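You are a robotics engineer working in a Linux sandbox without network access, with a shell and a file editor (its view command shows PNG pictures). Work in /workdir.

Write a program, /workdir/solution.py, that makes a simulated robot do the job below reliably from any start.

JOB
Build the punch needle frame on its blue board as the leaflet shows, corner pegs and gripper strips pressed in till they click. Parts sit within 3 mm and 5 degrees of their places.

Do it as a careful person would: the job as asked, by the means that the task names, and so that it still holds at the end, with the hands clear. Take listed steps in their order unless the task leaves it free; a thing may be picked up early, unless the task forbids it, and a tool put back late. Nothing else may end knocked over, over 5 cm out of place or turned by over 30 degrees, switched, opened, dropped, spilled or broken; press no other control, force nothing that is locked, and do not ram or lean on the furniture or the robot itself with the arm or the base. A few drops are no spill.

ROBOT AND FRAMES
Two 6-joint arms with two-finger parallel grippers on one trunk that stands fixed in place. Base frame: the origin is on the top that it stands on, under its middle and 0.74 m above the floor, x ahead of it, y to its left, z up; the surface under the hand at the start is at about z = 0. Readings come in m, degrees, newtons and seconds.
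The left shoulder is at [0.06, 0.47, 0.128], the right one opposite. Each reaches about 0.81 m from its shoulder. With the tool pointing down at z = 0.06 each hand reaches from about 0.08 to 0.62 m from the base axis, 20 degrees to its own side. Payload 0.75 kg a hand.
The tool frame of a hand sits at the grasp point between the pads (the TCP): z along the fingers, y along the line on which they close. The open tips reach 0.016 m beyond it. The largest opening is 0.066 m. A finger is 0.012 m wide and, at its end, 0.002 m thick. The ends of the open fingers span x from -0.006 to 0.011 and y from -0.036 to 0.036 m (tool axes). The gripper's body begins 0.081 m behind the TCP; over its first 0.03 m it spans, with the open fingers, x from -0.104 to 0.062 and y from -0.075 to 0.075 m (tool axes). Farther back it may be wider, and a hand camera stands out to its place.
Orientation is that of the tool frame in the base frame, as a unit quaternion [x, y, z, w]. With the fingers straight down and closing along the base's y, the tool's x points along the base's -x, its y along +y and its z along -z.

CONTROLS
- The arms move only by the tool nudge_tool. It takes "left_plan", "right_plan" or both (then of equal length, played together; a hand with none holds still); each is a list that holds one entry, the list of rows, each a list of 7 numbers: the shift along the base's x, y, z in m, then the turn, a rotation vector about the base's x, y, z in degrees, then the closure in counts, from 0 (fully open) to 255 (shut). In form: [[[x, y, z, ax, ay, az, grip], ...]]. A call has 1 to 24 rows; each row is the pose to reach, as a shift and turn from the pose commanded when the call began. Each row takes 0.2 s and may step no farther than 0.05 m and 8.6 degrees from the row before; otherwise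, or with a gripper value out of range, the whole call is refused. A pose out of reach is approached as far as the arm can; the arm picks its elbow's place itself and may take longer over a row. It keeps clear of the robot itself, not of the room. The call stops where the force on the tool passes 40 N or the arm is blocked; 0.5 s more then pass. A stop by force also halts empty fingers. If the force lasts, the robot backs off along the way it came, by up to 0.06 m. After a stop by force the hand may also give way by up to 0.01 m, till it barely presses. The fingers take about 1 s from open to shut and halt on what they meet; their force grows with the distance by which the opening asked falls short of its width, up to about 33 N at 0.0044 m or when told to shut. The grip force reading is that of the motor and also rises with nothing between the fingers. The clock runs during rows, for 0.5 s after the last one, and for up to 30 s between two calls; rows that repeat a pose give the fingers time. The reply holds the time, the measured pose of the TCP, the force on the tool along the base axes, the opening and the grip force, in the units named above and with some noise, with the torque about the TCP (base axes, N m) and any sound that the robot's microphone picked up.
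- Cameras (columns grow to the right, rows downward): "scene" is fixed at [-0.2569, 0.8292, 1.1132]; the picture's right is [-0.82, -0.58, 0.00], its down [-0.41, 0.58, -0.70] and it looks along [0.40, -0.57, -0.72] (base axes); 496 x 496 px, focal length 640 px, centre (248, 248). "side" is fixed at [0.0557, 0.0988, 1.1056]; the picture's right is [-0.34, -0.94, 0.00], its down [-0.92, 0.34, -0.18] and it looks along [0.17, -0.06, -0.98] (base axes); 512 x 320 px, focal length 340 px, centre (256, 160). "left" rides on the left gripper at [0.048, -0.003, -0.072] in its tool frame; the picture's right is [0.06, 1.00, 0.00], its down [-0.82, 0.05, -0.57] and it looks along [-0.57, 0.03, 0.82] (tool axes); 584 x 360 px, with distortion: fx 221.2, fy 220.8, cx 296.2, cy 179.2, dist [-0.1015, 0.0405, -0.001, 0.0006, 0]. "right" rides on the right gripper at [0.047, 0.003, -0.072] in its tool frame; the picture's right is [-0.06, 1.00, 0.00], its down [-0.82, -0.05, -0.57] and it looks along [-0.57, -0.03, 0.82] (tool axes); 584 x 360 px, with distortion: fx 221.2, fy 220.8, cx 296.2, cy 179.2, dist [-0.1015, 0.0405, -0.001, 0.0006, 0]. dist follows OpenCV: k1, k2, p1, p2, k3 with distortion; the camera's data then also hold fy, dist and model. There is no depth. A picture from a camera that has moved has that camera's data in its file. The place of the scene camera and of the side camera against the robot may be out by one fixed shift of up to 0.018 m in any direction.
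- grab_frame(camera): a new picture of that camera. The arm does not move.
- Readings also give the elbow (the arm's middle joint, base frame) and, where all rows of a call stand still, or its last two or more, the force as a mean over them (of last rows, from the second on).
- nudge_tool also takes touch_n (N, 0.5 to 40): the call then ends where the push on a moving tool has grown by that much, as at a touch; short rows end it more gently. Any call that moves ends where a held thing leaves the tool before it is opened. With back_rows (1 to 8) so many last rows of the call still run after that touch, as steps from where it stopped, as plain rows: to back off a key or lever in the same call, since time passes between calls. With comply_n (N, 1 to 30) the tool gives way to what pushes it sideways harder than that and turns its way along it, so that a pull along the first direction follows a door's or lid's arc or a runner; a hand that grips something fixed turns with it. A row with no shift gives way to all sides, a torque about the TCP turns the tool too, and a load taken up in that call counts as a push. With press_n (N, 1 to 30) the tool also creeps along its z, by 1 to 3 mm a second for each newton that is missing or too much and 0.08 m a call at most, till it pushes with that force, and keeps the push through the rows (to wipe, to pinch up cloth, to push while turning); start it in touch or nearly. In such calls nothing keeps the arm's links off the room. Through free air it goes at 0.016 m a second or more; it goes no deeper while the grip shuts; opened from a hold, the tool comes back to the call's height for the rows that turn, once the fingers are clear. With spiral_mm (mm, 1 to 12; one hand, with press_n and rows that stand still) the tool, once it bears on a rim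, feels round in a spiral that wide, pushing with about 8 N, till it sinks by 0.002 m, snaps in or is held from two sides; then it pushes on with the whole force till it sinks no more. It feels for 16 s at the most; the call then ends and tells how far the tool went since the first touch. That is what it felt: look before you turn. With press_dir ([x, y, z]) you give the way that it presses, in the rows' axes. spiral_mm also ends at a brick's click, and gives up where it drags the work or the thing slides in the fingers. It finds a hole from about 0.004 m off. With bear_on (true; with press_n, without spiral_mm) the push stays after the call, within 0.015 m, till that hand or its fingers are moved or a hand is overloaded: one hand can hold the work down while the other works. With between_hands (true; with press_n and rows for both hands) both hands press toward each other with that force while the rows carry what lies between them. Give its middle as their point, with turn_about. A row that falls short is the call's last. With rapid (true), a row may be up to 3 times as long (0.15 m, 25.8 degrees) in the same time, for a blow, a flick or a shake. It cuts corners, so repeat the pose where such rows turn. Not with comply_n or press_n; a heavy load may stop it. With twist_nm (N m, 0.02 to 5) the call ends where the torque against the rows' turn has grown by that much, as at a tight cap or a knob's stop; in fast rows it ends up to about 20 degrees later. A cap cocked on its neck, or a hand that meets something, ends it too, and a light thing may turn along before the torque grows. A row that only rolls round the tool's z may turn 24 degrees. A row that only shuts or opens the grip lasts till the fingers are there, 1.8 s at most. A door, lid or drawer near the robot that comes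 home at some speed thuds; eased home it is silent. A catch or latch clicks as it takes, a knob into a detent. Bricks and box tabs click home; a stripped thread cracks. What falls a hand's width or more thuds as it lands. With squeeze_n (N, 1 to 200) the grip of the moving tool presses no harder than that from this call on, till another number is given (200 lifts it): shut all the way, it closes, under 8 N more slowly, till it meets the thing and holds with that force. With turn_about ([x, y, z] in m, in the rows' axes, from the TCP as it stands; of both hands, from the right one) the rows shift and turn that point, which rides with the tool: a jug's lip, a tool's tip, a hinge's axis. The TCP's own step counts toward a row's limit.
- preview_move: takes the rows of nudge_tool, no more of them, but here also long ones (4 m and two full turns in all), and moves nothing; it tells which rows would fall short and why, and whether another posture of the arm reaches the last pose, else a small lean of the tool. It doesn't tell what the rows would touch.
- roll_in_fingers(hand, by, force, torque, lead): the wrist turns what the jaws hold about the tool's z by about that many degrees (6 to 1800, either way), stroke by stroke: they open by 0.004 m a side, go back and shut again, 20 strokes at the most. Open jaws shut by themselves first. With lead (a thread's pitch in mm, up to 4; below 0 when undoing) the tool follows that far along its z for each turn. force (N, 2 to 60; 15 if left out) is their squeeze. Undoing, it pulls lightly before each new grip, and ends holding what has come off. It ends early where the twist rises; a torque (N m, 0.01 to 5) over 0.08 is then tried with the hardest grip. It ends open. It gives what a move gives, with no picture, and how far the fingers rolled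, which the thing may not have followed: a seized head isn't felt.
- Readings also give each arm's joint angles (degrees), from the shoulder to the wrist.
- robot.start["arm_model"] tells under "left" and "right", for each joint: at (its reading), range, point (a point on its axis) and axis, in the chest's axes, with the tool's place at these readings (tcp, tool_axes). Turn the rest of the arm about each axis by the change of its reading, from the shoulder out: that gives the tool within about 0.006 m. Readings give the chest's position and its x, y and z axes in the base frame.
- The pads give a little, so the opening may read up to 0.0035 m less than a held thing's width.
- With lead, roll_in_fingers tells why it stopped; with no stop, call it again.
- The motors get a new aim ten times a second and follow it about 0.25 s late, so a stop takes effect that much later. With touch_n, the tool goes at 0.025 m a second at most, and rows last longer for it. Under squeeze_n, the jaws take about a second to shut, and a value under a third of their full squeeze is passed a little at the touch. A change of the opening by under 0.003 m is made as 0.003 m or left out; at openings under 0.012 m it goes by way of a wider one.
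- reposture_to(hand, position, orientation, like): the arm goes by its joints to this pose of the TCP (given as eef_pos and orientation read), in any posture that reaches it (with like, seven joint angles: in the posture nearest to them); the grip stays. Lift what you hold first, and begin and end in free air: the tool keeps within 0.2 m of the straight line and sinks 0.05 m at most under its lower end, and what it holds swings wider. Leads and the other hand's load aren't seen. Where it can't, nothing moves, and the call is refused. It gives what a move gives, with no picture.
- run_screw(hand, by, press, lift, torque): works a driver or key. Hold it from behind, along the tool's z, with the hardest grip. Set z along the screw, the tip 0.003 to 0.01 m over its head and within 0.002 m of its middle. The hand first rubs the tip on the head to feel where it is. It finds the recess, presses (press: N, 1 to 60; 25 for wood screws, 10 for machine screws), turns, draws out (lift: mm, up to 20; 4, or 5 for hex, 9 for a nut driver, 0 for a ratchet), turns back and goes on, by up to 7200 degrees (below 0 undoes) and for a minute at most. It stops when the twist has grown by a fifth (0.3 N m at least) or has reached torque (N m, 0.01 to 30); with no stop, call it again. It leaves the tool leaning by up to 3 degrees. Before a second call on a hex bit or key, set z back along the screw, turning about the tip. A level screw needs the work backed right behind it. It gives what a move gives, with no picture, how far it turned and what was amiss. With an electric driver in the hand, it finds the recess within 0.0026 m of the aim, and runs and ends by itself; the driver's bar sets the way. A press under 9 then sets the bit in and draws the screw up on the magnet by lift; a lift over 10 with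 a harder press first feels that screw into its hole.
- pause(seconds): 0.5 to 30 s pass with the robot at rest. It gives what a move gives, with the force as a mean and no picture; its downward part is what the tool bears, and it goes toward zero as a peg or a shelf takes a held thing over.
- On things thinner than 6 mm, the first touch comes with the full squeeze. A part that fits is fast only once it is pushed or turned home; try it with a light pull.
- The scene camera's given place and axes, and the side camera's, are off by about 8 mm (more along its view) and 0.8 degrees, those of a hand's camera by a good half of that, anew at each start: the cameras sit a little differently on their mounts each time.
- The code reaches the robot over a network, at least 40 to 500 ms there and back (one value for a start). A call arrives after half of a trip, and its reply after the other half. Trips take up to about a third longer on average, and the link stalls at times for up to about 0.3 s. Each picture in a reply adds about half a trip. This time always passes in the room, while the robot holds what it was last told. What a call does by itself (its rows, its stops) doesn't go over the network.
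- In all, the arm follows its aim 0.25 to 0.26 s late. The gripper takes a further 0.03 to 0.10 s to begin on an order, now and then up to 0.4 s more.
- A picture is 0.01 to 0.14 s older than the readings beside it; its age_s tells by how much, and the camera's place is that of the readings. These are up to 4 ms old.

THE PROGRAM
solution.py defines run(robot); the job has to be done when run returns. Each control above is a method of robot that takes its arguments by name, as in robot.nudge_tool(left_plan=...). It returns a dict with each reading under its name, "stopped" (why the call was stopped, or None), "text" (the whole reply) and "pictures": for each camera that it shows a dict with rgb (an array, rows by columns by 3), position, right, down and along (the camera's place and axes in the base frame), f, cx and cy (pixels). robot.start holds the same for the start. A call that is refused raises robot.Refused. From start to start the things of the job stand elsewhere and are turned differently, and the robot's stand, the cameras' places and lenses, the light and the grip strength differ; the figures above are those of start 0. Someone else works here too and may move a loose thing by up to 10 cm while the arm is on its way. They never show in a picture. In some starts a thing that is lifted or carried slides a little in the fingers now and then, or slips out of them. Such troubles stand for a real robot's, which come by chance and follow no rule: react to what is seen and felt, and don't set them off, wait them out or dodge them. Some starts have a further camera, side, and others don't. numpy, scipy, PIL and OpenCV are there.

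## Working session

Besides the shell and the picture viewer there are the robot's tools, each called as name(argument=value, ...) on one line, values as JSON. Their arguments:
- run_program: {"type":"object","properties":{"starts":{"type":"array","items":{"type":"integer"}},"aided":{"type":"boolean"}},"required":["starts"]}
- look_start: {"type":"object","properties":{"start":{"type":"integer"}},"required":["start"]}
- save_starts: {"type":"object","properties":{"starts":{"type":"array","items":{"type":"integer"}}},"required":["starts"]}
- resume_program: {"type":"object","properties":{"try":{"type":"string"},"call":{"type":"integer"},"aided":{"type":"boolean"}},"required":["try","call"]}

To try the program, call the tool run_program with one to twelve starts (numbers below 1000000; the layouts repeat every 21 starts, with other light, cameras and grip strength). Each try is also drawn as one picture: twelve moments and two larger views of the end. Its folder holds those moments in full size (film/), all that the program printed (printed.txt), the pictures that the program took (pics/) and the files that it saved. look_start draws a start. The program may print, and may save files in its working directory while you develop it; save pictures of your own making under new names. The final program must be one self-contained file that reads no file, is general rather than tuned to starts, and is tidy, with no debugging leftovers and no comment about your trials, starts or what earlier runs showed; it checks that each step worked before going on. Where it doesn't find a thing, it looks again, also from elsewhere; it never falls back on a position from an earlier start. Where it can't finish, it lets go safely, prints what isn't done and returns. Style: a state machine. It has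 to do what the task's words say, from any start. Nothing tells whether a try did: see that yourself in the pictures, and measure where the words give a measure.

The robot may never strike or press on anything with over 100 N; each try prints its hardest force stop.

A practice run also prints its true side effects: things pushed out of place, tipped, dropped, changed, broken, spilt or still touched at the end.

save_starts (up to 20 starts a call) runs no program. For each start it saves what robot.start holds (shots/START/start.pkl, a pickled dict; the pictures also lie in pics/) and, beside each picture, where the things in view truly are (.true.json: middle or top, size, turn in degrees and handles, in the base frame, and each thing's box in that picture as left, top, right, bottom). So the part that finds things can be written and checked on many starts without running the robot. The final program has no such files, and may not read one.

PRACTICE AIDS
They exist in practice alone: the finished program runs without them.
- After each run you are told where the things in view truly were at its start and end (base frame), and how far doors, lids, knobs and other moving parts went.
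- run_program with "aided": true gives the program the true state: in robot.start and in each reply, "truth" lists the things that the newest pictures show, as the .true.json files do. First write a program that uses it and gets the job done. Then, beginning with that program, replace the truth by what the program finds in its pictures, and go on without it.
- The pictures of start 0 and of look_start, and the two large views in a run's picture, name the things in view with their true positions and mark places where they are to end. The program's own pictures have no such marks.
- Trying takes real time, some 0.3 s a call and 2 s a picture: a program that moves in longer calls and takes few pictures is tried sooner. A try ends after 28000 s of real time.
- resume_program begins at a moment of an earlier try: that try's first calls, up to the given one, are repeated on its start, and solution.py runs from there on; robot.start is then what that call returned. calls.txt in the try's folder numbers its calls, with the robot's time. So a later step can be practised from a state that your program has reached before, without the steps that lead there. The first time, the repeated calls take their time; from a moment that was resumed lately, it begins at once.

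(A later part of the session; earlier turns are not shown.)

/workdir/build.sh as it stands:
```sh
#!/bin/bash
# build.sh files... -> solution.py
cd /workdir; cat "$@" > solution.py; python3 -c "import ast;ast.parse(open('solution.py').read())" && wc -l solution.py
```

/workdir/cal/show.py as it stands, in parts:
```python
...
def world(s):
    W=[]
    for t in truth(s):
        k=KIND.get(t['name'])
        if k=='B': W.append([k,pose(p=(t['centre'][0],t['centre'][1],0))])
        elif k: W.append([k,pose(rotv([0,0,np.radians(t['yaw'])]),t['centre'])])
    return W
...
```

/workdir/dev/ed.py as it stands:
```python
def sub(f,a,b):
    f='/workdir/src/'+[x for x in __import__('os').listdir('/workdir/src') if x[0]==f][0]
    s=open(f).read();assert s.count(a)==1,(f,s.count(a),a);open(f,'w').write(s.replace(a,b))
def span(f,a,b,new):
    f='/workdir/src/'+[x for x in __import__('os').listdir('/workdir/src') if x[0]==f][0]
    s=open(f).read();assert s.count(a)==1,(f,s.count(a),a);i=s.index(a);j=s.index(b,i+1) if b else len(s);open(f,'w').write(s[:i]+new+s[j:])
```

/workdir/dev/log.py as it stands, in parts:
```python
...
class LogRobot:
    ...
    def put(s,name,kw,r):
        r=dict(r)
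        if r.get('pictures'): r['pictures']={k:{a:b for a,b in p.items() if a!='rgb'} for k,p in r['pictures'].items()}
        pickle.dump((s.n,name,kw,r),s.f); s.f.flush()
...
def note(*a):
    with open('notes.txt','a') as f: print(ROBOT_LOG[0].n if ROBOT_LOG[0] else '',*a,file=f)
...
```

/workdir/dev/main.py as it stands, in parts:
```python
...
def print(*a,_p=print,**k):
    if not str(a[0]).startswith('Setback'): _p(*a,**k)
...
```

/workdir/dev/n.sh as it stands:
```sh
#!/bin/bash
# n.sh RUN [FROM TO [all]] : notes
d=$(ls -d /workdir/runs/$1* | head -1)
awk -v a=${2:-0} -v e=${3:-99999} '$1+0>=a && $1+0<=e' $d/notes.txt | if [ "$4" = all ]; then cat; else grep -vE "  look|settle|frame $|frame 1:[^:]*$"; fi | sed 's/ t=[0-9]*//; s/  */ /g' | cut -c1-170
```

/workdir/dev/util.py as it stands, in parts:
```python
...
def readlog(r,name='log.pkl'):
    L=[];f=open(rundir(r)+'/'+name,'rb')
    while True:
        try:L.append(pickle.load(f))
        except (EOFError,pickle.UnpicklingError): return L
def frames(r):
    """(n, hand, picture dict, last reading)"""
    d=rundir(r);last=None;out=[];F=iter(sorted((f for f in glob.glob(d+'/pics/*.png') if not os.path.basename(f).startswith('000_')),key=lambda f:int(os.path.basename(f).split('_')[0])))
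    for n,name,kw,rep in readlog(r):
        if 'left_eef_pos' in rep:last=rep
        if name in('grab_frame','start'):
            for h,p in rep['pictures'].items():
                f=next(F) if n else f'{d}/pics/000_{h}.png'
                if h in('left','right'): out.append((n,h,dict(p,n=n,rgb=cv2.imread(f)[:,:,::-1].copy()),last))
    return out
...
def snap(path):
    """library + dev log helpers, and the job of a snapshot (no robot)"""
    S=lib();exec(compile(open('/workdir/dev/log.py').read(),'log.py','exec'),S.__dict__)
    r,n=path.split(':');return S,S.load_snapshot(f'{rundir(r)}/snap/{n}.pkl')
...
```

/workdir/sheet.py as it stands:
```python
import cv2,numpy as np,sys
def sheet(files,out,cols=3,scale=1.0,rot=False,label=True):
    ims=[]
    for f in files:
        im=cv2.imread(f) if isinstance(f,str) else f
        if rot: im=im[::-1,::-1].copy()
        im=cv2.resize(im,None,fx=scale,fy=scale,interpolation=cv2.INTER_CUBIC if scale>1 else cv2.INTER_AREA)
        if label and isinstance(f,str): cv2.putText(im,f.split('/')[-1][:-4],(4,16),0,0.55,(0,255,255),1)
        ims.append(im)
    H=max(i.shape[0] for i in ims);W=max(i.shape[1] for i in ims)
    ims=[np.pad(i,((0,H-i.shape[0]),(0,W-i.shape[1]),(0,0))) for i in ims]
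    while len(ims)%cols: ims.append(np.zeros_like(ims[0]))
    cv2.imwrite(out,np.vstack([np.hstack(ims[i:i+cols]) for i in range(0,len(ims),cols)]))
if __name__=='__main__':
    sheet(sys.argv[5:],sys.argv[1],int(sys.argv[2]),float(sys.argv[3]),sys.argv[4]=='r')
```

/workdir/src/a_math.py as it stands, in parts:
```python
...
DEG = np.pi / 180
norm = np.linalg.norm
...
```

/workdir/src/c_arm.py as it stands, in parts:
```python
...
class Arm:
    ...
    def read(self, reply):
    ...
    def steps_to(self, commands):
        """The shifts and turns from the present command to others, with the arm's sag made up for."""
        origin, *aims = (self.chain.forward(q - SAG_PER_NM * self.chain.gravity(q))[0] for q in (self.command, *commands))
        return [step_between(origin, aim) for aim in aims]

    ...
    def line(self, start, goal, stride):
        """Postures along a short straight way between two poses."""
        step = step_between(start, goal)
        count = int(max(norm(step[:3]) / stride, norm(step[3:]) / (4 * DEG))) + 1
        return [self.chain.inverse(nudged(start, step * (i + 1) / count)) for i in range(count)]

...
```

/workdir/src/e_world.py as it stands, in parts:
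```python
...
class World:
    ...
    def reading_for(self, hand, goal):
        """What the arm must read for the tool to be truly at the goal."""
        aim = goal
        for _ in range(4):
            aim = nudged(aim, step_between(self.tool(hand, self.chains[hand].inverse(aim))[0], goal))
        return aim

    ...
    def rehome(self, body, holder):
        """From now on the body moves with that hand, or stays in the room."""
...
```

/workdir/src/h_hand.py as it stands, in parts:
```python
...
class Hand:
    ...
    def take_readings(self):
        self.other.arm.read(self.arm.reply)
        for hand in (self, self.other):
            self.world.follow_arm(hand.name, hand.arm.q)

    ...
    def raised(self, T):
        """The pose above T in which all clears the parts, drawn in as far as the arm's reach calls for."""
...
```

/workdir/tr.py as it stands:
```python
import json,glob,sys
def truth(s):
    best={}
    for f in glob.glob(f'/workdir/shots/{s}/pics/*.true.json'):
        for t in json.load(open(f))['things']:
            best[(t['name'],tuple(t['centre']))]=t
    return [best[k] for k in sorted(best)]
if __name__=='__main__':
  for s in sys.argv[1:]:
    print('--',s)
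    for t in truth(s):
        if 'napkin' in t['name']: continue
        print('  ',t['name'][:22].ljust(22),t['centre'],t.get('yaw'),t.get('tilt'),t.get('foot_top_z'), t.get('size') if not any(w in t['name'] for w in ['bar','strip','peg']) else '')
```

```bash
cd /workdir; cat src/c_arm.py; cd dev; grep -E "^75[5-9] |^76[0-1] " ../runs/040_start152/calls.txt | cut -c1-400; python3 - <<'EOF'
from util import *
L=readlog('040_start152')
for n,name,kw,rep in L:
    if 754<=n<=758: print(n,name,{k:(np.array(v).shape if 'plan' in k else v) for k,v in kw.items()},rep.get('left_joint angles'),str(rep.get('text',rep))[:200])
EOF
```

```text
# ------------------------------------------------------------------ arms

FULL_OPENING = 0.066
JOINT_LOW = np.array([-170, -85, 18, -110, 14, -168]) * DEG
JOINT_HIGH = np.array([170, 78, 155, 110, 122, 168]) * DEG
LINK_WEIGHTS = (7.8, 4.9, 3.9, 5.9)
SHOULDER = np.eye(6)[1]
PLAY, PLAY_PER_NM = np.array([0.18, 0.42, 0.37, 0.13, 0.22, 0.2]) * DEG, 0.094 * DEG * SHOULDER
SAG_PER_NM = np.array([0, 0.195, 0.11, 1.3, 0.9, 0]) * DEG
STIFFNESS = np.array([80, 250, 290, 45, 60, 25])


class Setback(Exception):
    """A step went otherwise than planned."""


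def joint_margin(q):
    """How far a posture is from the nearest joint limit."""
    return np.minimum(q - JOINT_LOW, JOINT_HIGH - q).min()


class Chain:
    """Waist, shoulder, elbow and a ball wrist; all angles are zero with the arm straight up."""

    def __init__(self, model, chest):
        point = np.array(model["point"]) + chest
        self.shoulder = point[1]
        self.upper = norm(point[3] - point[1])
        self.fore = norm(point[5] - point[3])
        self.hand = norm(model["tcp"] + chest - point[5])

    def forward(self, q):
        """The tool's pose, and a point on and the direction of each joint's axis."""
        R, p = np.eye(3), self.shoulder
        points, axes = [], []
        for angle, axis, length in zip(q, (Z, Y, Y, Z, Y, Z), (0, self.upper, self.fore, 0, 0, self.hand)):
            points.append(p)
            axes.append(R @ axis)
            R = R @ turn(axis * angle)
            p = p + R[:, 2] * length
        return pose(p, R), np.array(points), np.array(axes)

    def inverse(self, T):
        w = T[:3, 3] - self.hand * T[:3, 2] - self.shoulder
        a, b = self.upper, self.fore
        elbow = np.arccos(np.clip((w @ w - a * a - b * b) / (2 * a * b), -1, 1))
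        waist = np.arctan2(w[1], w[0])
        lift = np.arctan2(norm(w[:2]), w[2]) - np.arctan2(b * np.sin(elbow), a + b * np.cos(elbow))
        R = (turn(Z * waist) @ turn(Y * (lift + elbow))).T @ T[:3, :3]
        return np.array([waist, lift, elbow, np.arctan2(R[1, 2], R[0, 2]),
                         np.arccos(np.clip(R[2, 2], -1, 1)), np.arctan2(R[2, 1], -R[2, 0])])

    def gravity(self, q):
        T, p, axes = self.forward(q)
        centres = np.array([(p[1] + p[2]) / 2, (p[2] + p[3]) / 2, p[4], (p[4] + T[:3, 3]) / 2])
        torque = np.zeros(6)
        for joint, first in ((1, 0), (2, 1), (3, 3), (4, 3)):
            lever = np.dot(LINK_WEIGHTS[first:], centres[first:] - p[joint])
            torque[joint] = lever[0] * axes[joint, 1] - lever[1] * axes[joint, 0]
        return torque


class Arm:
    """Moves one arm in the terms of its own readings, making up for the friction in its joints."""

    def __init__(self, robot, name):
        self.robot, self.name = robot, name
        start = robot.start
        self.chain = Chain(start["arm_model"][name], np.array(start["chest position"]))
        self.grip, self.clicked = 0, False
        self.read(start)
        self.command, self.way, self.extra_play = self.q, np.zeros(6), np.zeros(6)

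    def read(self, reply):
        self.reply = reply
        self.clicked |= any(sound in (reply.get("heard") or "") for sound in ("snap", "click"))
        R = Rotation.from_quat(reply[self.name + "_orientation"]).as_matrix()
        self.T = pose(reply[self.name + "_eef_pos"], R)
        self.q = self.chain.inverse(self.T)
        self.width = reply[self.name + "_grip_width"]
        self.force = np.array(reply.get(self.name + "_mean force", reply[self.name + "_ft_force"]))

    def play(self, q):
        """By how much each joint's command must lead before the joint moves."""
        return PLAY + self.extra_play + PLAY_PER_NM * abs(self.chain.gravity(q))

    def steps_to(self, commands):
        """The shifts and turns from the present command to others, with the arm's sag made up for."""
        origin, *aims = (self.chain.forward(q - SAG_PER_NM * self.chain.gravity(q))[0] for q in (self.command, *commands))
        return [step_between(origin, aim) for aim in aims]

    def send(self, steps, **options):
        """Plays shifts and turns from the present command; false if the arm was stopped or fell short."""
        rows = [[*map(float, s[:3]), *map(float, s[3:] / DEG), int(self.grip)] for s in steps]
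        try:
            self.read(self.robot.nudge_tool(**{self.name + "_plan": [rows]}, **options))
        except self.robot.Refused as refusal:
            raise Setback(f"a move of the {self.name} arm was refused") from refusal
        if self.reply["stopped"] or "out of reach" in self.reply["text"]:
            self.command, self.way = self.q + SHOULDER * self.play(self.q), SHOULDER
            return False
        return True

    def rest(self, seconds=0.5):
        self.read(self.robot.pause(seconds=seconds))

    def follow(self, postures):
        """Runs through the postures. Each joint's command leads by its play, which is learnt where it turns back."""
        before = last = self.q
        commands, way, command = [], self.way, self.command
        for q in postures:
            moving = abs(q - last) > 0.03 * DEG
            way = np.where(moving, np.sign(q - last), way)
            command = np.where(moving, q + way * self.play(q), command)
            last = np.where(moving, q, last)
            commands.append(command)
        if not self.send(self.steps_to(commands + commands[-1:])):
            return False
        went = np.clip(way * (self.q - before) / DEG, 0, 1)
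        turned_back = (way * self.way < 0) & (abs(last - before) > 0.8 * DEG) & (abs(last - before).max() < 20 * DEG)
        learnt = 0.1 * turned_back * np.clip(way * (last - self.q), -PLAY, PLAY)
        self.extra_play = np.clip(self.extra_play + learnt, -PLAY / 2, PLAY)
        play = self.play(self.q)
        lead = (1 - went) * np.clip(command - self.q, -2 * play, 2 * play) + went * way * play
        self.command, self.way = self.q + lead, way
        return True

    def lead_to(self, command, way):
        """Moves the command, whether the arm can follow it or not."""
        steps = self.steps_to(np.linspace(self.command, command, 5)[1:])
        self.command, self.way = command, way
        return self.send(steps)

    def lean(self, angle):
        """Lowers the shoulder's command alone."""
        return self.lead_to(self.command + angle * SHOULDER, np.where(SHOULDER, 1, self.way))

    def between(self, a, b, stride=0.03):
        """Postures from a to b with all joints turning evenly, a row's step apart at most."""
        poses = [self.chain.forward(q)[0] for q in np.linspace(a, b, 7)]
        steps = np.array([step_between(A, B) for A, B in zip(poses, poses[1:])])
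        count = int(6 * max(norm(steps[:, :3], axis=1).max() / stride, norm(steps[:, 3:], axis=1).max() / (5.5 * DEG))) + 1
        return list(np.linspace(a, b, count + 1)[1:])

    def line(self, start, goal, stride):
        """Postures along a short straight way between two poses."""
        step = step_between(start, goal)
        count = int(max(norm(step[:3]) / stride, norm(step[3:]) / (4 * DEG))) + 1
        return [self.chain.inverse(nudged(start, step * (i + 1) / count)) for i in range(count)]

    def run(self, postures):
        """Runs through any number of postures; false if the arm was stopped or fell short."""
        for part in np.array_split(postures, len(postures) // 22 + 1):
            if not self.follow(part) or abs(self.q - part[-1]).max() > 4 * DEG:
                return False
        return True

    def set_opening(self, width):
        self.grip = round(255 * (1 - np.clip(width / FULL_OPENING, 0, 1)))
        self.send([np.zeros(6)] * 2)
755 1375.9 s nudge_tool
756 1377.3 s pause
757 1379.1 s pause
758 1380.5 s pause
759 1382.3 s pause
760 1383.7 s pause
761 1385.5 s pause
754 nudge_tool {'left_plan': (1, 2, 7)} [68.9, 50.8, 0.0, 52.4, 13.1, 46.8, -30.9] t: 1374.2
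left_eef_pos: [0.2684, -0.1603, 0.0336]
left_orientation: [0.698, 0.66, -0.179, 0.211]
left_ft_force: [0.5, -2.0, 1.4]
left_ft_torque: [-0.16, -0.05, 0.05]
left_grip_width: 0.032
left_finger
755 nudge_tool {'left_plan': (1, 2, 7)} [68.9, 50.8, 0.0, 52.5, 12.8, 46.7, -30.4] t: 1375.9
left_eef_pos: [0.2682, -0.1601, 0.0331]
left_orientation: [0.697, 0.662, -0.178, 0.21]
left_ft_force: [-0.2, 0.3, 5.2]
left_mean force: [0.32, -0.83, 5.71]
left_ft_torque: [0.07, 0.06, -0.01
756 pause {'seconds': 0.5} [68.9, 50.8, 0.0, 52.5, 12.8, 46.7, -30.4] t: 1377.3
left_eef_pos: [0.2682, -0.1601, 0.0331]
left_orientation: [0.697, 0.662, -0.178, 0.21]
left_ft_force: [0.0, 0.6, 5.2]
left_mean force: [-0.56, 0.31, 5.77]
left_ft_torque: [0.05, 0.04, 0.03]

758 pause {'seconds': 0.5} [68.9, 50.8, 0.0, 52.5, 12.8, 46.7, -30.4] t: 1379.1
left_eef_pos: [0.2682, -0.1601, 0.0331]
left_orientation: [0.697, 0.662, -0.178, 0.21]
left_ft_force: [-0.3, -0.1, 5.6]
left_mean force: [-0.26, 0.5, 5.5]
left_ft_torque: [0.05, 0.01, 0.0]
l
```

```bash
cd /workdir/dev; sed -n 1,35p log.py; grep -n "^757\|^76[0-3]" ../runs/040_start152/notes.txt | cut -c1-250; python3 - <<'EOF'
from util import *
S,job=snap('040_start152:740');L=readlog('040_start152');rep=[r for n,_,_,r in L if n==756][0]
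h=job.hands['left'];h.arm.read(rep);h.take_readings();p=job.world.bodies[6];job.world.rehome(p,'left')
T=h.raised(h.T);print(h.T[:3,3],T[:3,3]);R=job.world.reading_for('left',T);print(R[:3,3],h.arm.T[:3,3])
Q=h.arm.line(h.arm.T,R,.012);print(np.array(Q)/S.DEG);h.arm.command=h.arm.q
print(np.array(h.arm.steps_to(Q))*[1e3,1e3,1e3,57,57,57])
EOF
```

```text
# ---- dev only
import pickle, time, os, sys, io
np.set_printoptions(suppress=True,precision=2,linewidth=200)
class LogRobot:
    def __init__(s, robot):
        s.r=robot; s.start=robot.start; s.Refused=robot.Refused; s.n=0; s.f=open('log.pkl','wb'); s.put('start',{},robot.start)
    def put(s,name,kw,r):
        r=dict(r)
        if r.get('pictures'): r['pictures']={k:{a:b for a,b in p.items() if a!='rgb'} for k,p in r['pictures'].items()}
        pickle.dump((s.n,name,kw,r),s.f); s.f.flush()
    def __getattr__(s,name):
        def f(**kw):
            s.n+=1
            r=getattr(s.r,name)(**kw); s.put(name,kw,r)
            for p in (r.get('pictures') or {}).values(): p['n']=s.n
            if 'out of reach' in r.get('text',''): note('  !',r['text'][r['text'].find('out of reach')+44:][:90].split('\n')[0])
            if r.get('stopped') or r.get('heard'): note('  !',name,r.get('heard',''),(r.get('stopped') or '')[:90])
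            return r
        return f
ROBOT_LOG=[None]
def note(*a):
    with open('notes.txt','a') as f: print(ROBOT_LOG[0].n if ROBOT_LOG[0] else '',*a,file=f)
def _by_name(n): return globals()[n]
class Dumper(pickle.Pickler):
    def persistent_id(s,o):
        if isinstance(o,type) and globals().get(o.__name__) is o and o.__module__==Dumper.__module__: return o.__name__
        if isinstance(o,LogRobot): return 'ROBOT'
        if isinstance(o,Palette): return 'PALETTE'
        if isinstance(o,Picture): return 'NONE'
class Loader(pickle.Unpickler):
    def persistent_load(s,n): return ROBOT_LOG[0] if n=='ROBOT' else s.palette if n=='PALETTE' else None if n=='NONE' else globals()[n]
def snapshot(job,tag=''):
    os.makedirs('snap',exist_ok=True)
    with open(f'snap/{ROBOT_LOG[0].n}.pkl','wb') as f: Dumper(f).dump((job,job.palette.felts))
322:757 SETBACK a move of the left arm was refused
323:757 RECOVER t=1377
324:760 SETBACK a move of the left arm was refused
325:760 RECOVER t=1380
326:763 SETBACK a move of the left arm was refused
327:763 RECOVER t=1384
[ 0.27 -0.15  0.03] [ 0.27 -0.15  0.08]
[ 0.27 -0.16  0.09] [ 0.27 -0.16  0.03]
[[-68.9   61.39  40.4  -12.57  48.2   29.91]
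 [-68.89  60.76  39.48 -12.28  49.69  29.45]
 [-68.89  60.22  38.44 -12.    51.25  28.99]
 [-68.88  59.75  37.24 -11.73  52.87  28.53]
 [-68.87  59.36  35.89 -11.48  54.56  28.08]]
[[-0.09  0.43 10.8  -0.01  0.01  0.02]
 [-0.18  0.85 21.6  -0.01  0.02  0.04]
 [-0.28  1.28 32.4  -0.02  0.03  0.06]
 [-0.37  1.72 43.2  -0.03  0.04  0.08]
 [-0.47  2.16 53.99 -0.03  0.05  0.1 ]]
```

```bash
cd /workdir/dev; python3 - <<'EOF'
s=open('log.py').read()
s=s.replace("            r=getattr(s.r,name)(**kw); s.put(name,kw,r)\n","""            try: r=getattr(s.r,name)(**kw)
            except s.Refused as e:
                s.n-=1;note('  ! refused',e,str(kw)[:600]);raise
            s.put(name,kw,r)
""")
open('log.py','w').write(s)
EOF
cd ..; ./build.sh src/*.py dev/log.py dev/main.py; echo /workdir/runs/040_start152/snap/740.pkl > resume.txt; sed -n 46,60p dev/log.py
```

```text
2617 solution.py
        note('  look',pic.hand[0],' '.join(f"{s.bodies.index(b)}{'h' if b.holder else ''}:{m.quality:.2f}" for b,m in pic.matches.items()))
        with open('looks.pkl','ab') as f: pickle.dump((ROBOT_LOG[0].n,pic.hand,[(s.bodies.index(b),m.pixels.astype('f4'),m.agrees,m.quality) for b,m in pic.matches.items()],[None if b.T is None else s.locate(b)[0] for b in s.bodies],pic.camera),f)
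World.observe=_logged
def begin(robot):
    robot=ROBOT_LOG[0]=LogRobot(robot)
    if robot.start['t']>0:
        path=open('/workdir/resume.txt').read().strip();job=load_snapshot(path);robot.n=int(os.path.basename(path)[:-4])
        note('resumed',path,[norm(h.arm.T[:3,3]-robot.start[h.name+'_eef_pos']).round(4) for h in job.hands.values()] if 'left_eef_pos' in robot.start else '')
        return job
    return Job(robot)
```

resume_program(try="040_start152", call=740, aided=true)

```text
start 152: the program ran to its end; ended at 1681 s after 182 calls; force stops 0; side effects: none; picture: runs/041_start152/film.png
truly, at the start (base frame, m): long frame bar middle [0.125, 0.29, 0.018], turned -1.0 degrees; short frame bar middle [0.307, 0.335, 0.02], turned -90.0 degrees; short frame bar middle [0.382, 0.335, 0.02], turned -90.0 degrees; long gripper strip middle [0.165, -0.277, 0.014], turned -175.0 degrees; long gripper strip middle [0.275, -0.19, 0.015], turned -90.0 degrees; short gripper strip middle [0.281, -0.032, 0.015], turned -163.0 degrees; short gripper strip middle [0.434, -0.283, 0.015], turned 159.0 degrees; corner peg middle [0.154, -0.328, 0.009], turned -67.0 degrees; corner peg middle [0.213, -0.207, 0.017], turned 149.0 degrees; corner peg middle [0.332, -0.282, 0.017], turned -165.0 degrees; corner peg middle [0.38, -0.235, 0.017], turned -118.0 degrees; long frame bar middle [0.308, 0.125, 0.02], turned -165.0 degrees; frame kit board middle [0.317, 0.055, 0.016], turned -90.0 degrees; cream napkin middle [0.327, -0.492, 0.022], its own corners [[0.408, -0.422, 0.001], [0.369, -0.543, 0.001], [0.342, -0.607, 0.001], [0.297, -0.437, 0.045]], 24% lying open; frame leaflet middle [0.605, 0.019, 0.133], turned -84.0 degrees
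truly, at the end (base frame, m): long frame bar middle [0.218, 0.178, 0.02], turned 89.0 degrees; short frame bar middle [0.301, 0.275, 0.02], turned -2.0 degrees; short frame bar middle [0.296, 0.075, 0.02], turned -2.0 degrees; long gripper strip middle [0.218, 0.178, 0.035], turned 89.0 degrees; long gripper strip middle [0.378, 0.172, 0.035], turned -91.0 degrees; short gripper strip middle [0.301, 0.275, 0.035], turned -2.0 degrees; short gripper strip middle [0.296, 0.075, 0.035], turned 178.0 degrees; corner peg middle [0.376, 0.072, 0.029], turned -61.0 degrees; corner peg middle [0.221, 0.278, 0.029], turned 115.0 degrees; corner peg middle [0.381, 0.272, 0.029], turned 29.0 degrees; corner peg middle [0.216, 0.078, 0.029], turned -152.0 degrees; long frame bar middle [0.378, 0.172, 0.02], turned -91.0 degrees; cream napkin middle [0.327, -0.492, 0.022], its own corners [[0.408, -0.422, 0.001], [0.369, -0.543, 0.001], [0.342, -0.607, 0.001], [0.297, -0.437, 0.045]], 24% lying open; yellow t-shirt middle [0.286, 0.63, 0.032], its own corners (two of the hem, then the upper outer ends) [[0.29, 0.551, 0.001], [0.282, 0.623, 0.001], [0.384, 0.679, 0.001], [0.209, 0.575, 0.001]], the middle of its top edge [0.308, 0.714, 0.005], 20% lying open; frame kit board middle [0.317, 0.055, 0.016], turned -90.0 degrees
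The frame is built.
```

```bash
cd /workdir/dev; cat > fake.py <<'EOF'
"""offline replay of a run from a snapshot with the logged replies"""
from util import *
class End(Exception): pass
class Fake:
    class Refused(Exception): pass
    def __init__(s,run,n):
        s.L={k:(name,kw,rep) for k,name,kw,rep in readlog(run)};s.F={k:(h,p) for k,h,p,_ in frames(run)};s.n=n;s.last=None
    def __getattr__(s,name):
        def f(**kw):
            s.n+=1;s.last=kw
            if s.n not in s.L or s.L[s.n][0]!=name: raise End(s.n,name)
            return {'pictures':{s.F[s.n][0]:s.F[s.n][1]}} if name=='grab_frame' else s.L[s.n][2]
        return f
def replay(run,n):
    S,job=snap(f'{run}:{n}');R=Fake(run,n);S.note=lambda *a:None
    for h in job.hands.values(): h.arm.robot=R
    return S,job,R
EOF
OMP_NUM_THREADS=1 python3 - <<'EOF'
from fake import *
import traceback
S,job,R=replay('040_start152',740)
try:
    st=job.choose
    while 1: st=st()
except End as e:
    traceback.print_exc(limit=-6);print(np.array(list(R.last.values())[0][0]))
    h=job.hands['left'];print(h.arm.q/S.DEG,h.arm.command/S.DEG,h.raised(h.T)[:3,3],h.T[:3,3])
EOF
```

```text
[[  0.    -0.     0.05  -2.99  -0.98   0.25 255.  ]
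 [  0.    -0.     0.06  -3.    -0.97   0.27 255.  ]
 [  0.    -0.     0.07  -3.    -0.96   0.28 255.  ]
 [  0.    -0.     0.08  -3.    -0.95   0.3  255.  ]
 [  0.    -0.     0.09  -3.01  -0.95   0.41 255.  ]
 [  0.    -0.     0.09  -3.01  -0.95   0.41 255.  ]]
[-68.91  62.08  41.18 -12.87  46.76  30.37] [-68.87  63.5   41.65 -12.89  46.35  30.66] [ 0.27 -0.15  0.08] [ 0.27 -0.15  0.03]Traceback (most recent call last):
  File "/workdir/src/h_hand.py", line 82, in slide
    self.run([q for a, b in zip(stops, stops[1:]) for q in self.arm.line(a, b, stride)])
    ~~~~~~~~^^^^^^^^^^^^^^^^^^^^^^^^^^^^^^^^^^^^^^^^^^^^^^^^^^^^^^^^^^^^^^^^^^^^^^^^^^^^
  File "/workdir/src/h_hand.py", line 72, in run
    free = self.arm.run(postures)
  File "/workdir/src/c_arm.py", line 155, in run
    if not self.follow(part) or abs(self.q - part[-1]).max() > 4 * DEG:
           ~~~~~~~~~~~^^^^^^
  File "/workdir/src/c_arm.py", line 118, in follow
    if not self.send(self.steps_to(commands + commands[-1:])):
           ~~~~~~~~~^^^^^^^^^^^^^^^^^^^^^^^^^^^^^^^^^^^^^^^^^
  File "/workdir/src/c_arm.py", line 97, in send
    self.read(self.robot.nudge_tool(**{self.name + "_plan": [rows]}, **options))
              ~~~~~~~~~~~~~~~~~~~~~^^^^^^^^^^^^^^^^^^^^^^^^^^^^^^^^^^^^^^^^^^^^
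  File "/workdir/dev/fake.py", line 11, in f
    if s.n not in s.L or s.L[s.n][0]!=name: raise End(s.n,name)
                                            ^^^^^^^^^^^^^^^^^^^
fake.End: (757, 'nudge_tool')
```

```bash
cd /workdir/dev; grep -l refused ../runs/*/notes.txt; cat > /tmp/e5.py <<'EOF'
from ed import *
sub('c','''        rows = [[*map(float, s[:3]), *map(float, s[3:] / DEG), int(self.grip)] for s in steps]
''','''        steps = [s for a, b in zip([np.zeros(6)] + steps, steps) for s in np.linspace(a, b, 2 + int(norm((b - a)[:3]) / 0.048))[1:]]
        rows = [[*map(float, s[:3]), *map(float, s[3:] / DEG), int(self.grip)] for s in steps]
''')
sub('c','''len(postures) // 22 + 1''','''len(postures) // 20 + 1''')
EOF
PYTHONPATH=. python3 /tmp/e5.py; ./n.sh 040_start142 523 556 all | cut -c1-150; OMP_NUM_THREADS=1 python3 lk.py 040_start142 528 532 539 544 -s 1.3; cat ../src/g_plan.py
```

```text
../runs/027_start30/notes.txt
../runs/035_start131/notes.txt
../runs/040_start152/notes.txt
523 look l 0:1.00 2:1.00 4:0.84 10:0.82
523 frame 1:[1. 0.5 0.3] 5:[0.1 0.1 0.1]C
523 PICK p11 [right c14.4 o22 g[ 2.6 1.1 12. ] at]
529 look r 0:0.97 5:0.87 7:0.34 6:0.83 11:0.85
533 look r 0:0.98 5:0.91 6:0.97 11:0.89
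533 settle 0.12 (0)
534 settle 0.86 (0)
536 SETBACK the fingers missed the peg
536 RECOVER
540 frame 1:[1. 0.5 0.3]
540 CHECK p7
544 look r 0:0.90 7:0.71
548 look r 0:0.91 5:0.94 8:0.53 6:0.95 7:0.76
548 find_parts lost [] 1s
548 frame 1:[1.1 0.5 0.2]
548 PICK p11 [right c15.5 o22 g[ 2.6 1.1 12. ] at]
552 look r 0:0.96 5:0.81 6:0.92 7:0.50 11:0.96
552 SETBACK the fingers have no room round the peg
552 RECOVER
556 frame 1:[1.1 0.4 0.3]
556 SETBACK no way to bring a peg to its place was found
556 RECOVER

# ------------------------------------------------------------------ planning

CARRY_HEIGHT, HOVER, RUN_UP = 0.062, 0.045, 0.005
HALF_TURN = pose(R=turn(Z * np.pi))
CAMERA_PLACE, SIGHT = np.array([0.047, 0, -0.071]), turn(-Y * 16 * DEG) @ Z
FINGER_LEVELS = np.array([0, 3, 6, 10, 14, 19, 25, 32, 42, 55]) / 1000
PALM = np.array([*itertools.product((-0.035, 0.03), (-0.075, 0.075), (-0.081, -0.111)),
                 *itertools.product((-0.104, -0.05, 0.062), (-0.03, 0.03), (-0.081, -0.111, -0.16)),
                 *itertools.product((0.035, 0.065), (-0.022, 0.022), (-0.066,))])


def finger_points(opening):
    back, along, out, side = np.meshgrid(FINGER_LEVELS, np.linspace(0, 1, 4), (0, 1), (1, -1))
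    x = -0.0014 - 0.367 * back + along * (0.0098 + 0.567 * back)
    return np.stack([x, side * (opening / 2 + out * (0.002 + 0.438 * back)), FINGER_TIP[2] - back], -1).reshape(-1, 3)


def hand_points(opening):
    return np.vstack([finger_points(opening), PALM])


def backed(T, distance):
    return shifted(T, -distance * T[:3, 2])


def other_hand(hand):
    return HANDS[1 - HANDS.index(hand)]


@dataclass
class Grasp:
    """The tool's pose in a part's frame, and the part's width between the pads."""
    tool: np.ndarray
    width: float
    cost: float = 0.0


def tips_at(point, R):
    return pose(point, R) @ pose(-FINGER_TIP)


def side_up(T):
    """The quarter turns about a bar's or a strip's length that bring its z to the face that lies up."""
    return pose(R=turn(X * np.pi / 2 * round(np.arctan2(-T[2, 1], T[2, 2]) / (np.pi / 2))))


def beam_grasps(part, up, at_end=False):
    """Grasps across a bar or a strip from the face `up`. A strip is best held with its near end in the camera's view."""
    length, width, height = abs(up[:3, :3].T @ part.shape.high)
    depth, fuss = (0.015, 40) if "bar" in part.kind else (0.005, 70)
    best = np.array((0.042, -0.042) if at_end else {"long strip": 0.032, "short strip": 0.012}.get(part.kind, 0.0))
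    return [Grasp(up @ flat(0, 0, 0, flip) @ tips_at((-offset, 0, height - depth), turn(Y * pitch * DEG) @ DOWN), 2 * width,
                  abs(offset - best).min() * fuss + abs(pitch) / 20)
            for offset in np.array([-60, -42, -32, -24, -12, 0, 12, 24, 32, 42, 60]) / 1000 if abs(offset) < length - 0.012
            for flip in (0, np.pi) for pitch in (0, 15, -15, 30, -30)]


PEG_LYING = pose(R=turn(Y * np.pi / 2))
PEG_DEPTHS = ((0.0048, 0.0), (0.0028, 1.5))


def shank_grasps():
    """Grasps of a lying peg by its shank, with its head free on the camera's side."""
    return [Grasp(inverse(PEG_LYING) @ pose(R=turn(X * roll * DEG)) @ tips_at((-0.010, 0, -depth), turn(Z * np.pi) @ DOWN),
                  2 * SHANK_RADIUS, abs(roll) / 25 + cost) for roll in (0, 10, -10, 20, -20) for depth, cost in PEG_DEPTHS]


def lying_peg_grasps():
    """Any grasps of a lying peg: across its head, also askew, across its shank or from end to end."""
    head, shank, middle = 2 * HEAD_RADIUS, 2 * SHANK_RADIUS, (HEAD_LENGTH - SHANK_LENGTH) / 2
    across = [(0.007, 0, 0, head, 0), (-0.010, 0, 0, shank, 0), (-0.015, 0, 0, shank, 0), (-0.019, 0, 0, shank, 1)]
    across += [(0.012, 0, skew, head, 1 + abs(skew) / 10) for skew in (0, 20, -20)]
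    lengthwise = [(middle, aside, 90, HEAD_LENGTH + SHANK_LENGTH, 0.3 + 500 * abs(aside)) for aside in (0, 0.003, -0.003)]
    return [Grasp(inverse(PEG_LYING) @ pose((along, aside, 0), turn(X * roll * DEG) @ turn(Z * (yaw + flip) * DEG)) @
                  tips_at(-depth * Z, turn(Y * pitch * DEG) @ DOWN), width, (abs(pitch) + abs(roll)) / 25 + cost + shallow)
            for along, aside, yaw, width, cost in across + lengthwise for flip in (0, 180) for depth, shallow in PEG_DEPTHS
            for pitch in ((0,) if yaw == 90 else (0, 20, -20, 35, -35)) for roll in (0, 15, -15, 23, -23, 30, -30)]


def upright_peg_grasps(head_up=True, pitches=(0,)):
    """Grasps of a peg from the end that is up."""
    end, width = (pose(0.0035 * Z), 2 * HEAD_RADIUS) if head_up else (pose(-0.009 * Z, DOWN), 2 * SHANK_RADIUS)
    return [Grasp(end @ tips_at((0, 0, 0), turn(Z * yaw * DEG) @ turn(Y * pitch * DEG) @ DOWN), width)
            for yaw in range(0, 360, 45) for pitch in pitches]


def any_grasps(part):
    """Grasps for moving a part as it lies."""
    if part.kind != "peg":
        return beam_grasps(part, side_up(part.T))
    return lying_peg_grasps() if abs(part.T[2, 2]) < 0.9 else upright_peg_grasps(part.T[2, 2] > 0, (40, -40))


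def fingertip_presses(part):
    """Poses of the shut fingers on the middle of a part's top."""
    return [Grasp(tips_at(Z * part.shape.high[2], turn(Z * yaw * DEG) @ DOWN), 0.0) for yaw in range(0, 360, 45)]


def end_pushes(part, way):
    """Poses of the shut fingers with one of their edges a little short of a bar's end, to push it that way along its x."""
    start, (root, far, near, outer, shoulder) = part.shape.high * (-way, 0, 1) - way * RUN_UP * X, finger_lines(0, 0)
    return [Grasp(pose(start, turn(Z * np.pi * (way * side > 0)) @ DOWN) @ pose(-tip - (tip - top) * 0.012 / (top - tip)[2]), 0.0, cost)
            for side, tip, top, cost in ((1, near, shoulder, 0.0), (-1, far, root, 0.5))]


@dataclass
class Move:
    """A way to take a part, to set it down or to look at it."""
    cost: float = np.inf
    hand: str = None
    grasp: Grasp = None
    opening: float = None
    goal: np.ndarray = None

    def __bool__(self):
        return bool(np.isfinite(self.cost))


class Planner:
    """Chooses grasps and places that the arms reach and that leave the fingers room."""

    def __init__(self, world):
        self.world, self.failures = world, {hand: [] for hand in HANDS}

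    def posture(self, hand, T):
        errors = self.world.errors[hand]
        return self.world.chains[hand].inverse(shifted(T, -errors[BASE][:3])) - errors[OFFSET]

    def awkwardness(self, hand, *poses):
        """The cost of being near a joint's limit, of being stretched out, and of poses that the arm has failed to reach."""
        postures = np.array([self.posture(hand, T) for T in poses])
        margin = joint_margin(postures)
        if margin < 0:
            return np.inf
        failures = sum(any(norm(T[:3, 3] - F[:3, 3]) < 0.03 and np.sum(T[:3, :3] * F[:3, :3]) > 2.9 for T in poses) for F in self.failures[hand])
        return max(0, 1 - margin / 0.25) ** 2 + (max(0, 48 * DEG - postures[:, 2].min()) / (15 * DEG)) ** 2 + 2 * failures

    def robot_gap(self, points):
        """From each point to the mast and to the room that the arms keep round their feet."""
        height, gaps = points[..., 2], [norm(points[..., :2], axis=-1) - 0.045]
        for chain in self.world.chains.values():
            away = norm(points[..., :2] - chain.shoulder[:2], axis=-1)
            gaps.append(away - np.interp(height, (0.07, 0.085), (0.122, 0.07)))
        return np.min(gaps, axis=0)

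    def scenery_gap(self, points):
        """From each point to the zones of the leaflet behind the board and of the cloths beyond its ends."""
        if self.world.board.T is None:
            return np.ones(points.shape[:-1])
        u, v, height = np.moveaxis(carry(inverse(self.world.board.T), points), -1, 0)
        leaflet = np.maximum(BOARD_HALF[0] + 0.035 + 0.35 * height - u, abs(points[..., 1]) - 0.37)
        cloths = np.maximum.reduce([BOARD_HALF[1] + 0.05 - abs(v), abs(u) - 0.12, height - np.where(v > 0, 0.1, 0.06)])
        return np.minimum(leaflet, cloths)

    def fixture_gap(self, points):
        return np.minimum(self.robot_gap(points), self.scenery_gap(points))

    def part_gap(self, points, ignore, reach=0.03):
        """From each point to the rack and to the parts that lie about, as far as `reach`."""
        gap = np.full(len(points), reach)
        for body in self.world.bodies:
            if body.T is not None and not body.holder and body is not ignore:
                local = carry(inverse(body.T), points)
                near = ((local > body.shape.low - reach) & (local < body.shape.high + reach)).all(1)
                if near.any():
                    gap[near] = np.minimum(gap[near], body.shape.distance(local[near]))
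        return gap

    def strain(self, hand, T, width, part):
        """What speaks against the hand standing at T round a part, and the opening that leaves most room."""
        cost = self.awkwardness(hand, T, backed(T, HOVER))
        if not np.isfinite(cost):
            return cost, None
        room, opening = -1, None
        for spare in (0.009, 0.006, 0.004, 0.003, 0.002):
            if spare > room:
                points = carry(T, hand_points(width + 2 * spare))
                floor = (points[:, 2] - ground(self.world, points)).min()
                gap = min(spare, self.part_gap(points, part, 0.01).min(), 3 * floor)
                if gap > room:
                    room, opening = gap, width + 2 * spare
        to_robot, to_scenery = self.robot_gap(points).min(), self.scenery_gap(points).min()
        if room < 0.0008 or to_robot < -0.005 or to_scenery < -0.05:
            return np.inf, None
        return cost + (0.003 / room) ** 2 + (max(0, 0.01 - to_robot) / 0.006) ** 2 + (max(0, 0.015 - to_scenery) / 0.015) ** 2, opening

    def best_place(self, hand, part, grasp, goals, bound=np.inf):
        """The best of the goals, each a cost and a pose of the part, for a part held in that grasp."""
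        best = Move()
        if part.kind == "peg":
            grasp = replace(grasp, tool=inverse(hanging(inverse(grasp.tool), Z)))
        for cost, goal in sorted(goals, key=lambda g: g[0]):
            if cost < min(best.cost, bound):
                strain, opening = self.strain(hand, goal @ grasp.tool, grasp.width, part)
                if cost + strain < best.cost:
                    best = Move(cost + strain, hand, grasp, opening, goal)
        return best

    def best_pick(self, hands, part, grasps, goals=None):
        """The best hand and grasp for taking a part, with a view to the goals."""
        best = Move()
        for grasp, hand in itertools.product(sorted(grasps, key=lambda g: g.cost), hands):
            if grasp.cost < best.cost:
                cost, opening = self.strain(hand, part.T @ grasp.tool, grasp.width, part)
                cost += grasp.cost + 1.5 * sum(np.allclose(grasp.tool, tool) for tool in part.failed_grasps)
                if goals is not None and cost < best.cost:
                    cost += self.best_place(hand, part, grasp, goals, best.cost - cost).cost
                if cost < best.cost:
                    best = Move(cost, hand, grasp, opening)
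        return best

    def best_view(self, target, distance, facing=Z):
        """The best hand and pose for looking at the target from about that side."""
        best = Move()
        for aside, yaw, pitch, roll in itertools.product((0 * Z, X, -X, Y, -Y, Z), range(0, 360, 30), (16, 0, -15, -30, 30), (0, 20, -20)):
            way, R = unit(facing + 0.4 * aside), turn(Z * yaw * DEG) @ turn(Y * pitch * DEG) @ turn(X * roll * DEG) @ DOWN
            off_sight = (-way @ R - SIGHT) / (0.2, 0.6, 0.4)
            cost = norm(aside) + off_sight @ off_sight + abs(roll) / 50
            for hand in HANDS if cost < min(best.cost, 3) else ():
                T = pose(target + way * distance - R @ CAMERA_PLACE, R)
                total = cost + self.awkwardness(hand, T)
                if total < best.cost:
                    points = carry(T, hand_points(FULL_OPENING))
                    if points[:, 2].min() > 0.045 and self.fixture_gap(points).min() > 0.01:
                        best = Move(total, hand, goal=T)
        return best

    def best_meeting(self, part, grasps):
        """Where the other hand can best take a held part, with both tools leaning alike toward each other."""
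        giver, taker, held, best = part.holder, other_hand(part.holder), inverse(part.T), Move()
        points = hand_points(0.03)
        for grasp in sorted(grasps, key=lambda g: g.cost):
            palms = norm(carry(held, PALM)[:, None] - carry(grasp.tool, points), axis=2).min()
            fingers = norm(carry(held, finger_points(part.width))[:, None]
                           - carry(grasp.tool, np.vstack([finger_points(grasp.width + spare) for spare in (0, 0.016)])), axis=2).min()
            base = grasp.cost + (0.03 / palms) ** 4 + (0.006 / fingers) ** 4
            if base > min(best.cost, 12):
                continue
            down, across = unit(held[:3, 2] + grasp.tool[:3, 2]), unit(held[:3, 2] - grasp.tool[:3, 2])
            toward = Y * np.sign(self.world.chains[taker].shoulder[1])
            square = np.c_[toward, np.cross(-Z, toward), -Z] @ np.array([across, np.cross(down, across), down])
            lowest = np.vstack([carry(held, points), carry(grasp.tool, points), part.shape.corners])
            for x, y, yaw, lean in itertools.product((0.24, 0.29, 0.34), (-0.07, 0), (0, 25, -25), (0, 15, -15, -30)):
                cost = base + abs(yaw) / 100 + abs(lean) / 100 + 2 * abs(y + 0.07)
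                if cost < best.cost:
                    R = turn(Z * yaw * DEG) @ turn(Y * lean * DEG) @ square
                    T = pose((x, y, CARRY_HEIGHT + 0.01 - (lowest @ R[2]).min()), R)
                    cost += self.awkwardness(giver, T @ held, backed(T @ held, HOVER))
                    cost += self.awkwardness(taker, T @ grasp.tool, backed(T @ grasp.tool, HOVER))
                    if cost < best.cost:
                        best = Move(cost, taker, grasp, grasp.width + 0.016, T)
        return best

    def spots(self, part, hands, site, count=8):
        """Free level places, away from the frame's site and in reach of the hands, as (cost, x, y, yaw)."""
        cell, low = 0.005, np.array([0.0, -0.6])
        grid = np.dstack([*(low[:, None, None] + cell * np.indices((110, 250))), np.full((110, 250), 0.012)])
        edge = (abs(carry(inverse(self.world.board.T), grid)[..., :2]) - BOARD_HALF).max(-1)
        to_site = (abs(carry(inverse(site), grid)[..., :2]) - SITE_HALF).max(-1)
        free = np.minimum.reduce([self.part_gap(grid.reshape(-1, 3), part, 0.05).reshape(edge.shape),
                                  self.fixture_gap(grid), to_site, abs(edge) + 0.014])
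        centres = grid[::3, ::3, :2].reshape(-1, 2)
        costs = np.where(edge[::3, ::3].ravel() < 0, 0.0, 4.0 if part.kind == "long bar" else 0.6)
        costs += norm(centres - self.world.locate(part)[0][:2, 3], axis=1) + np.maximum(centres[:, 0] - 0.38, 0) * 20
        for hand in hands:
            radius = norm(centres - self.world.chains[hand].shoulder[:2], axis=1)
            costs += np.where((radius > 0.2) & (radius < 0.56), (np.maximum(radius - 0.45, 0) / 0.12) ** 2, np.inf)
        length, width = (SHANK_LENGTH, HEAD_RADIUS) if part.kind == "peg" else part.shape.high[:2]
        found = []
        for yaw in np.arange(0, 180, 15) * DEG:
            points = centres[:, None] + np.outer(np.linspace(-length, length, 15), turn(Z * yaw)[:2, 0])
            gaps = lookup(free.astype(np.float32), ((points - low) / cell)[..., ::-1]) - width
            room = np.minimum(gaps.min(1) * 1.6, gaps[:, 5:10].min(1))
            level = np.ptp(lookup(np.sign(edge).astype(np.float32), ((points - low) / cell)[..., ::-1]), axis=1) == 0
            total = np.where(level & (room > 0.014), costs + (0.02 / np.clip(room, 0.014, 0.035)) ** 2, np.inf)
            found.append((total.min(), *centres[total.argmin()], yaw))
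        return [spot for spot in sorted(found)[:count] if np.isfinite(spot[0])]
```

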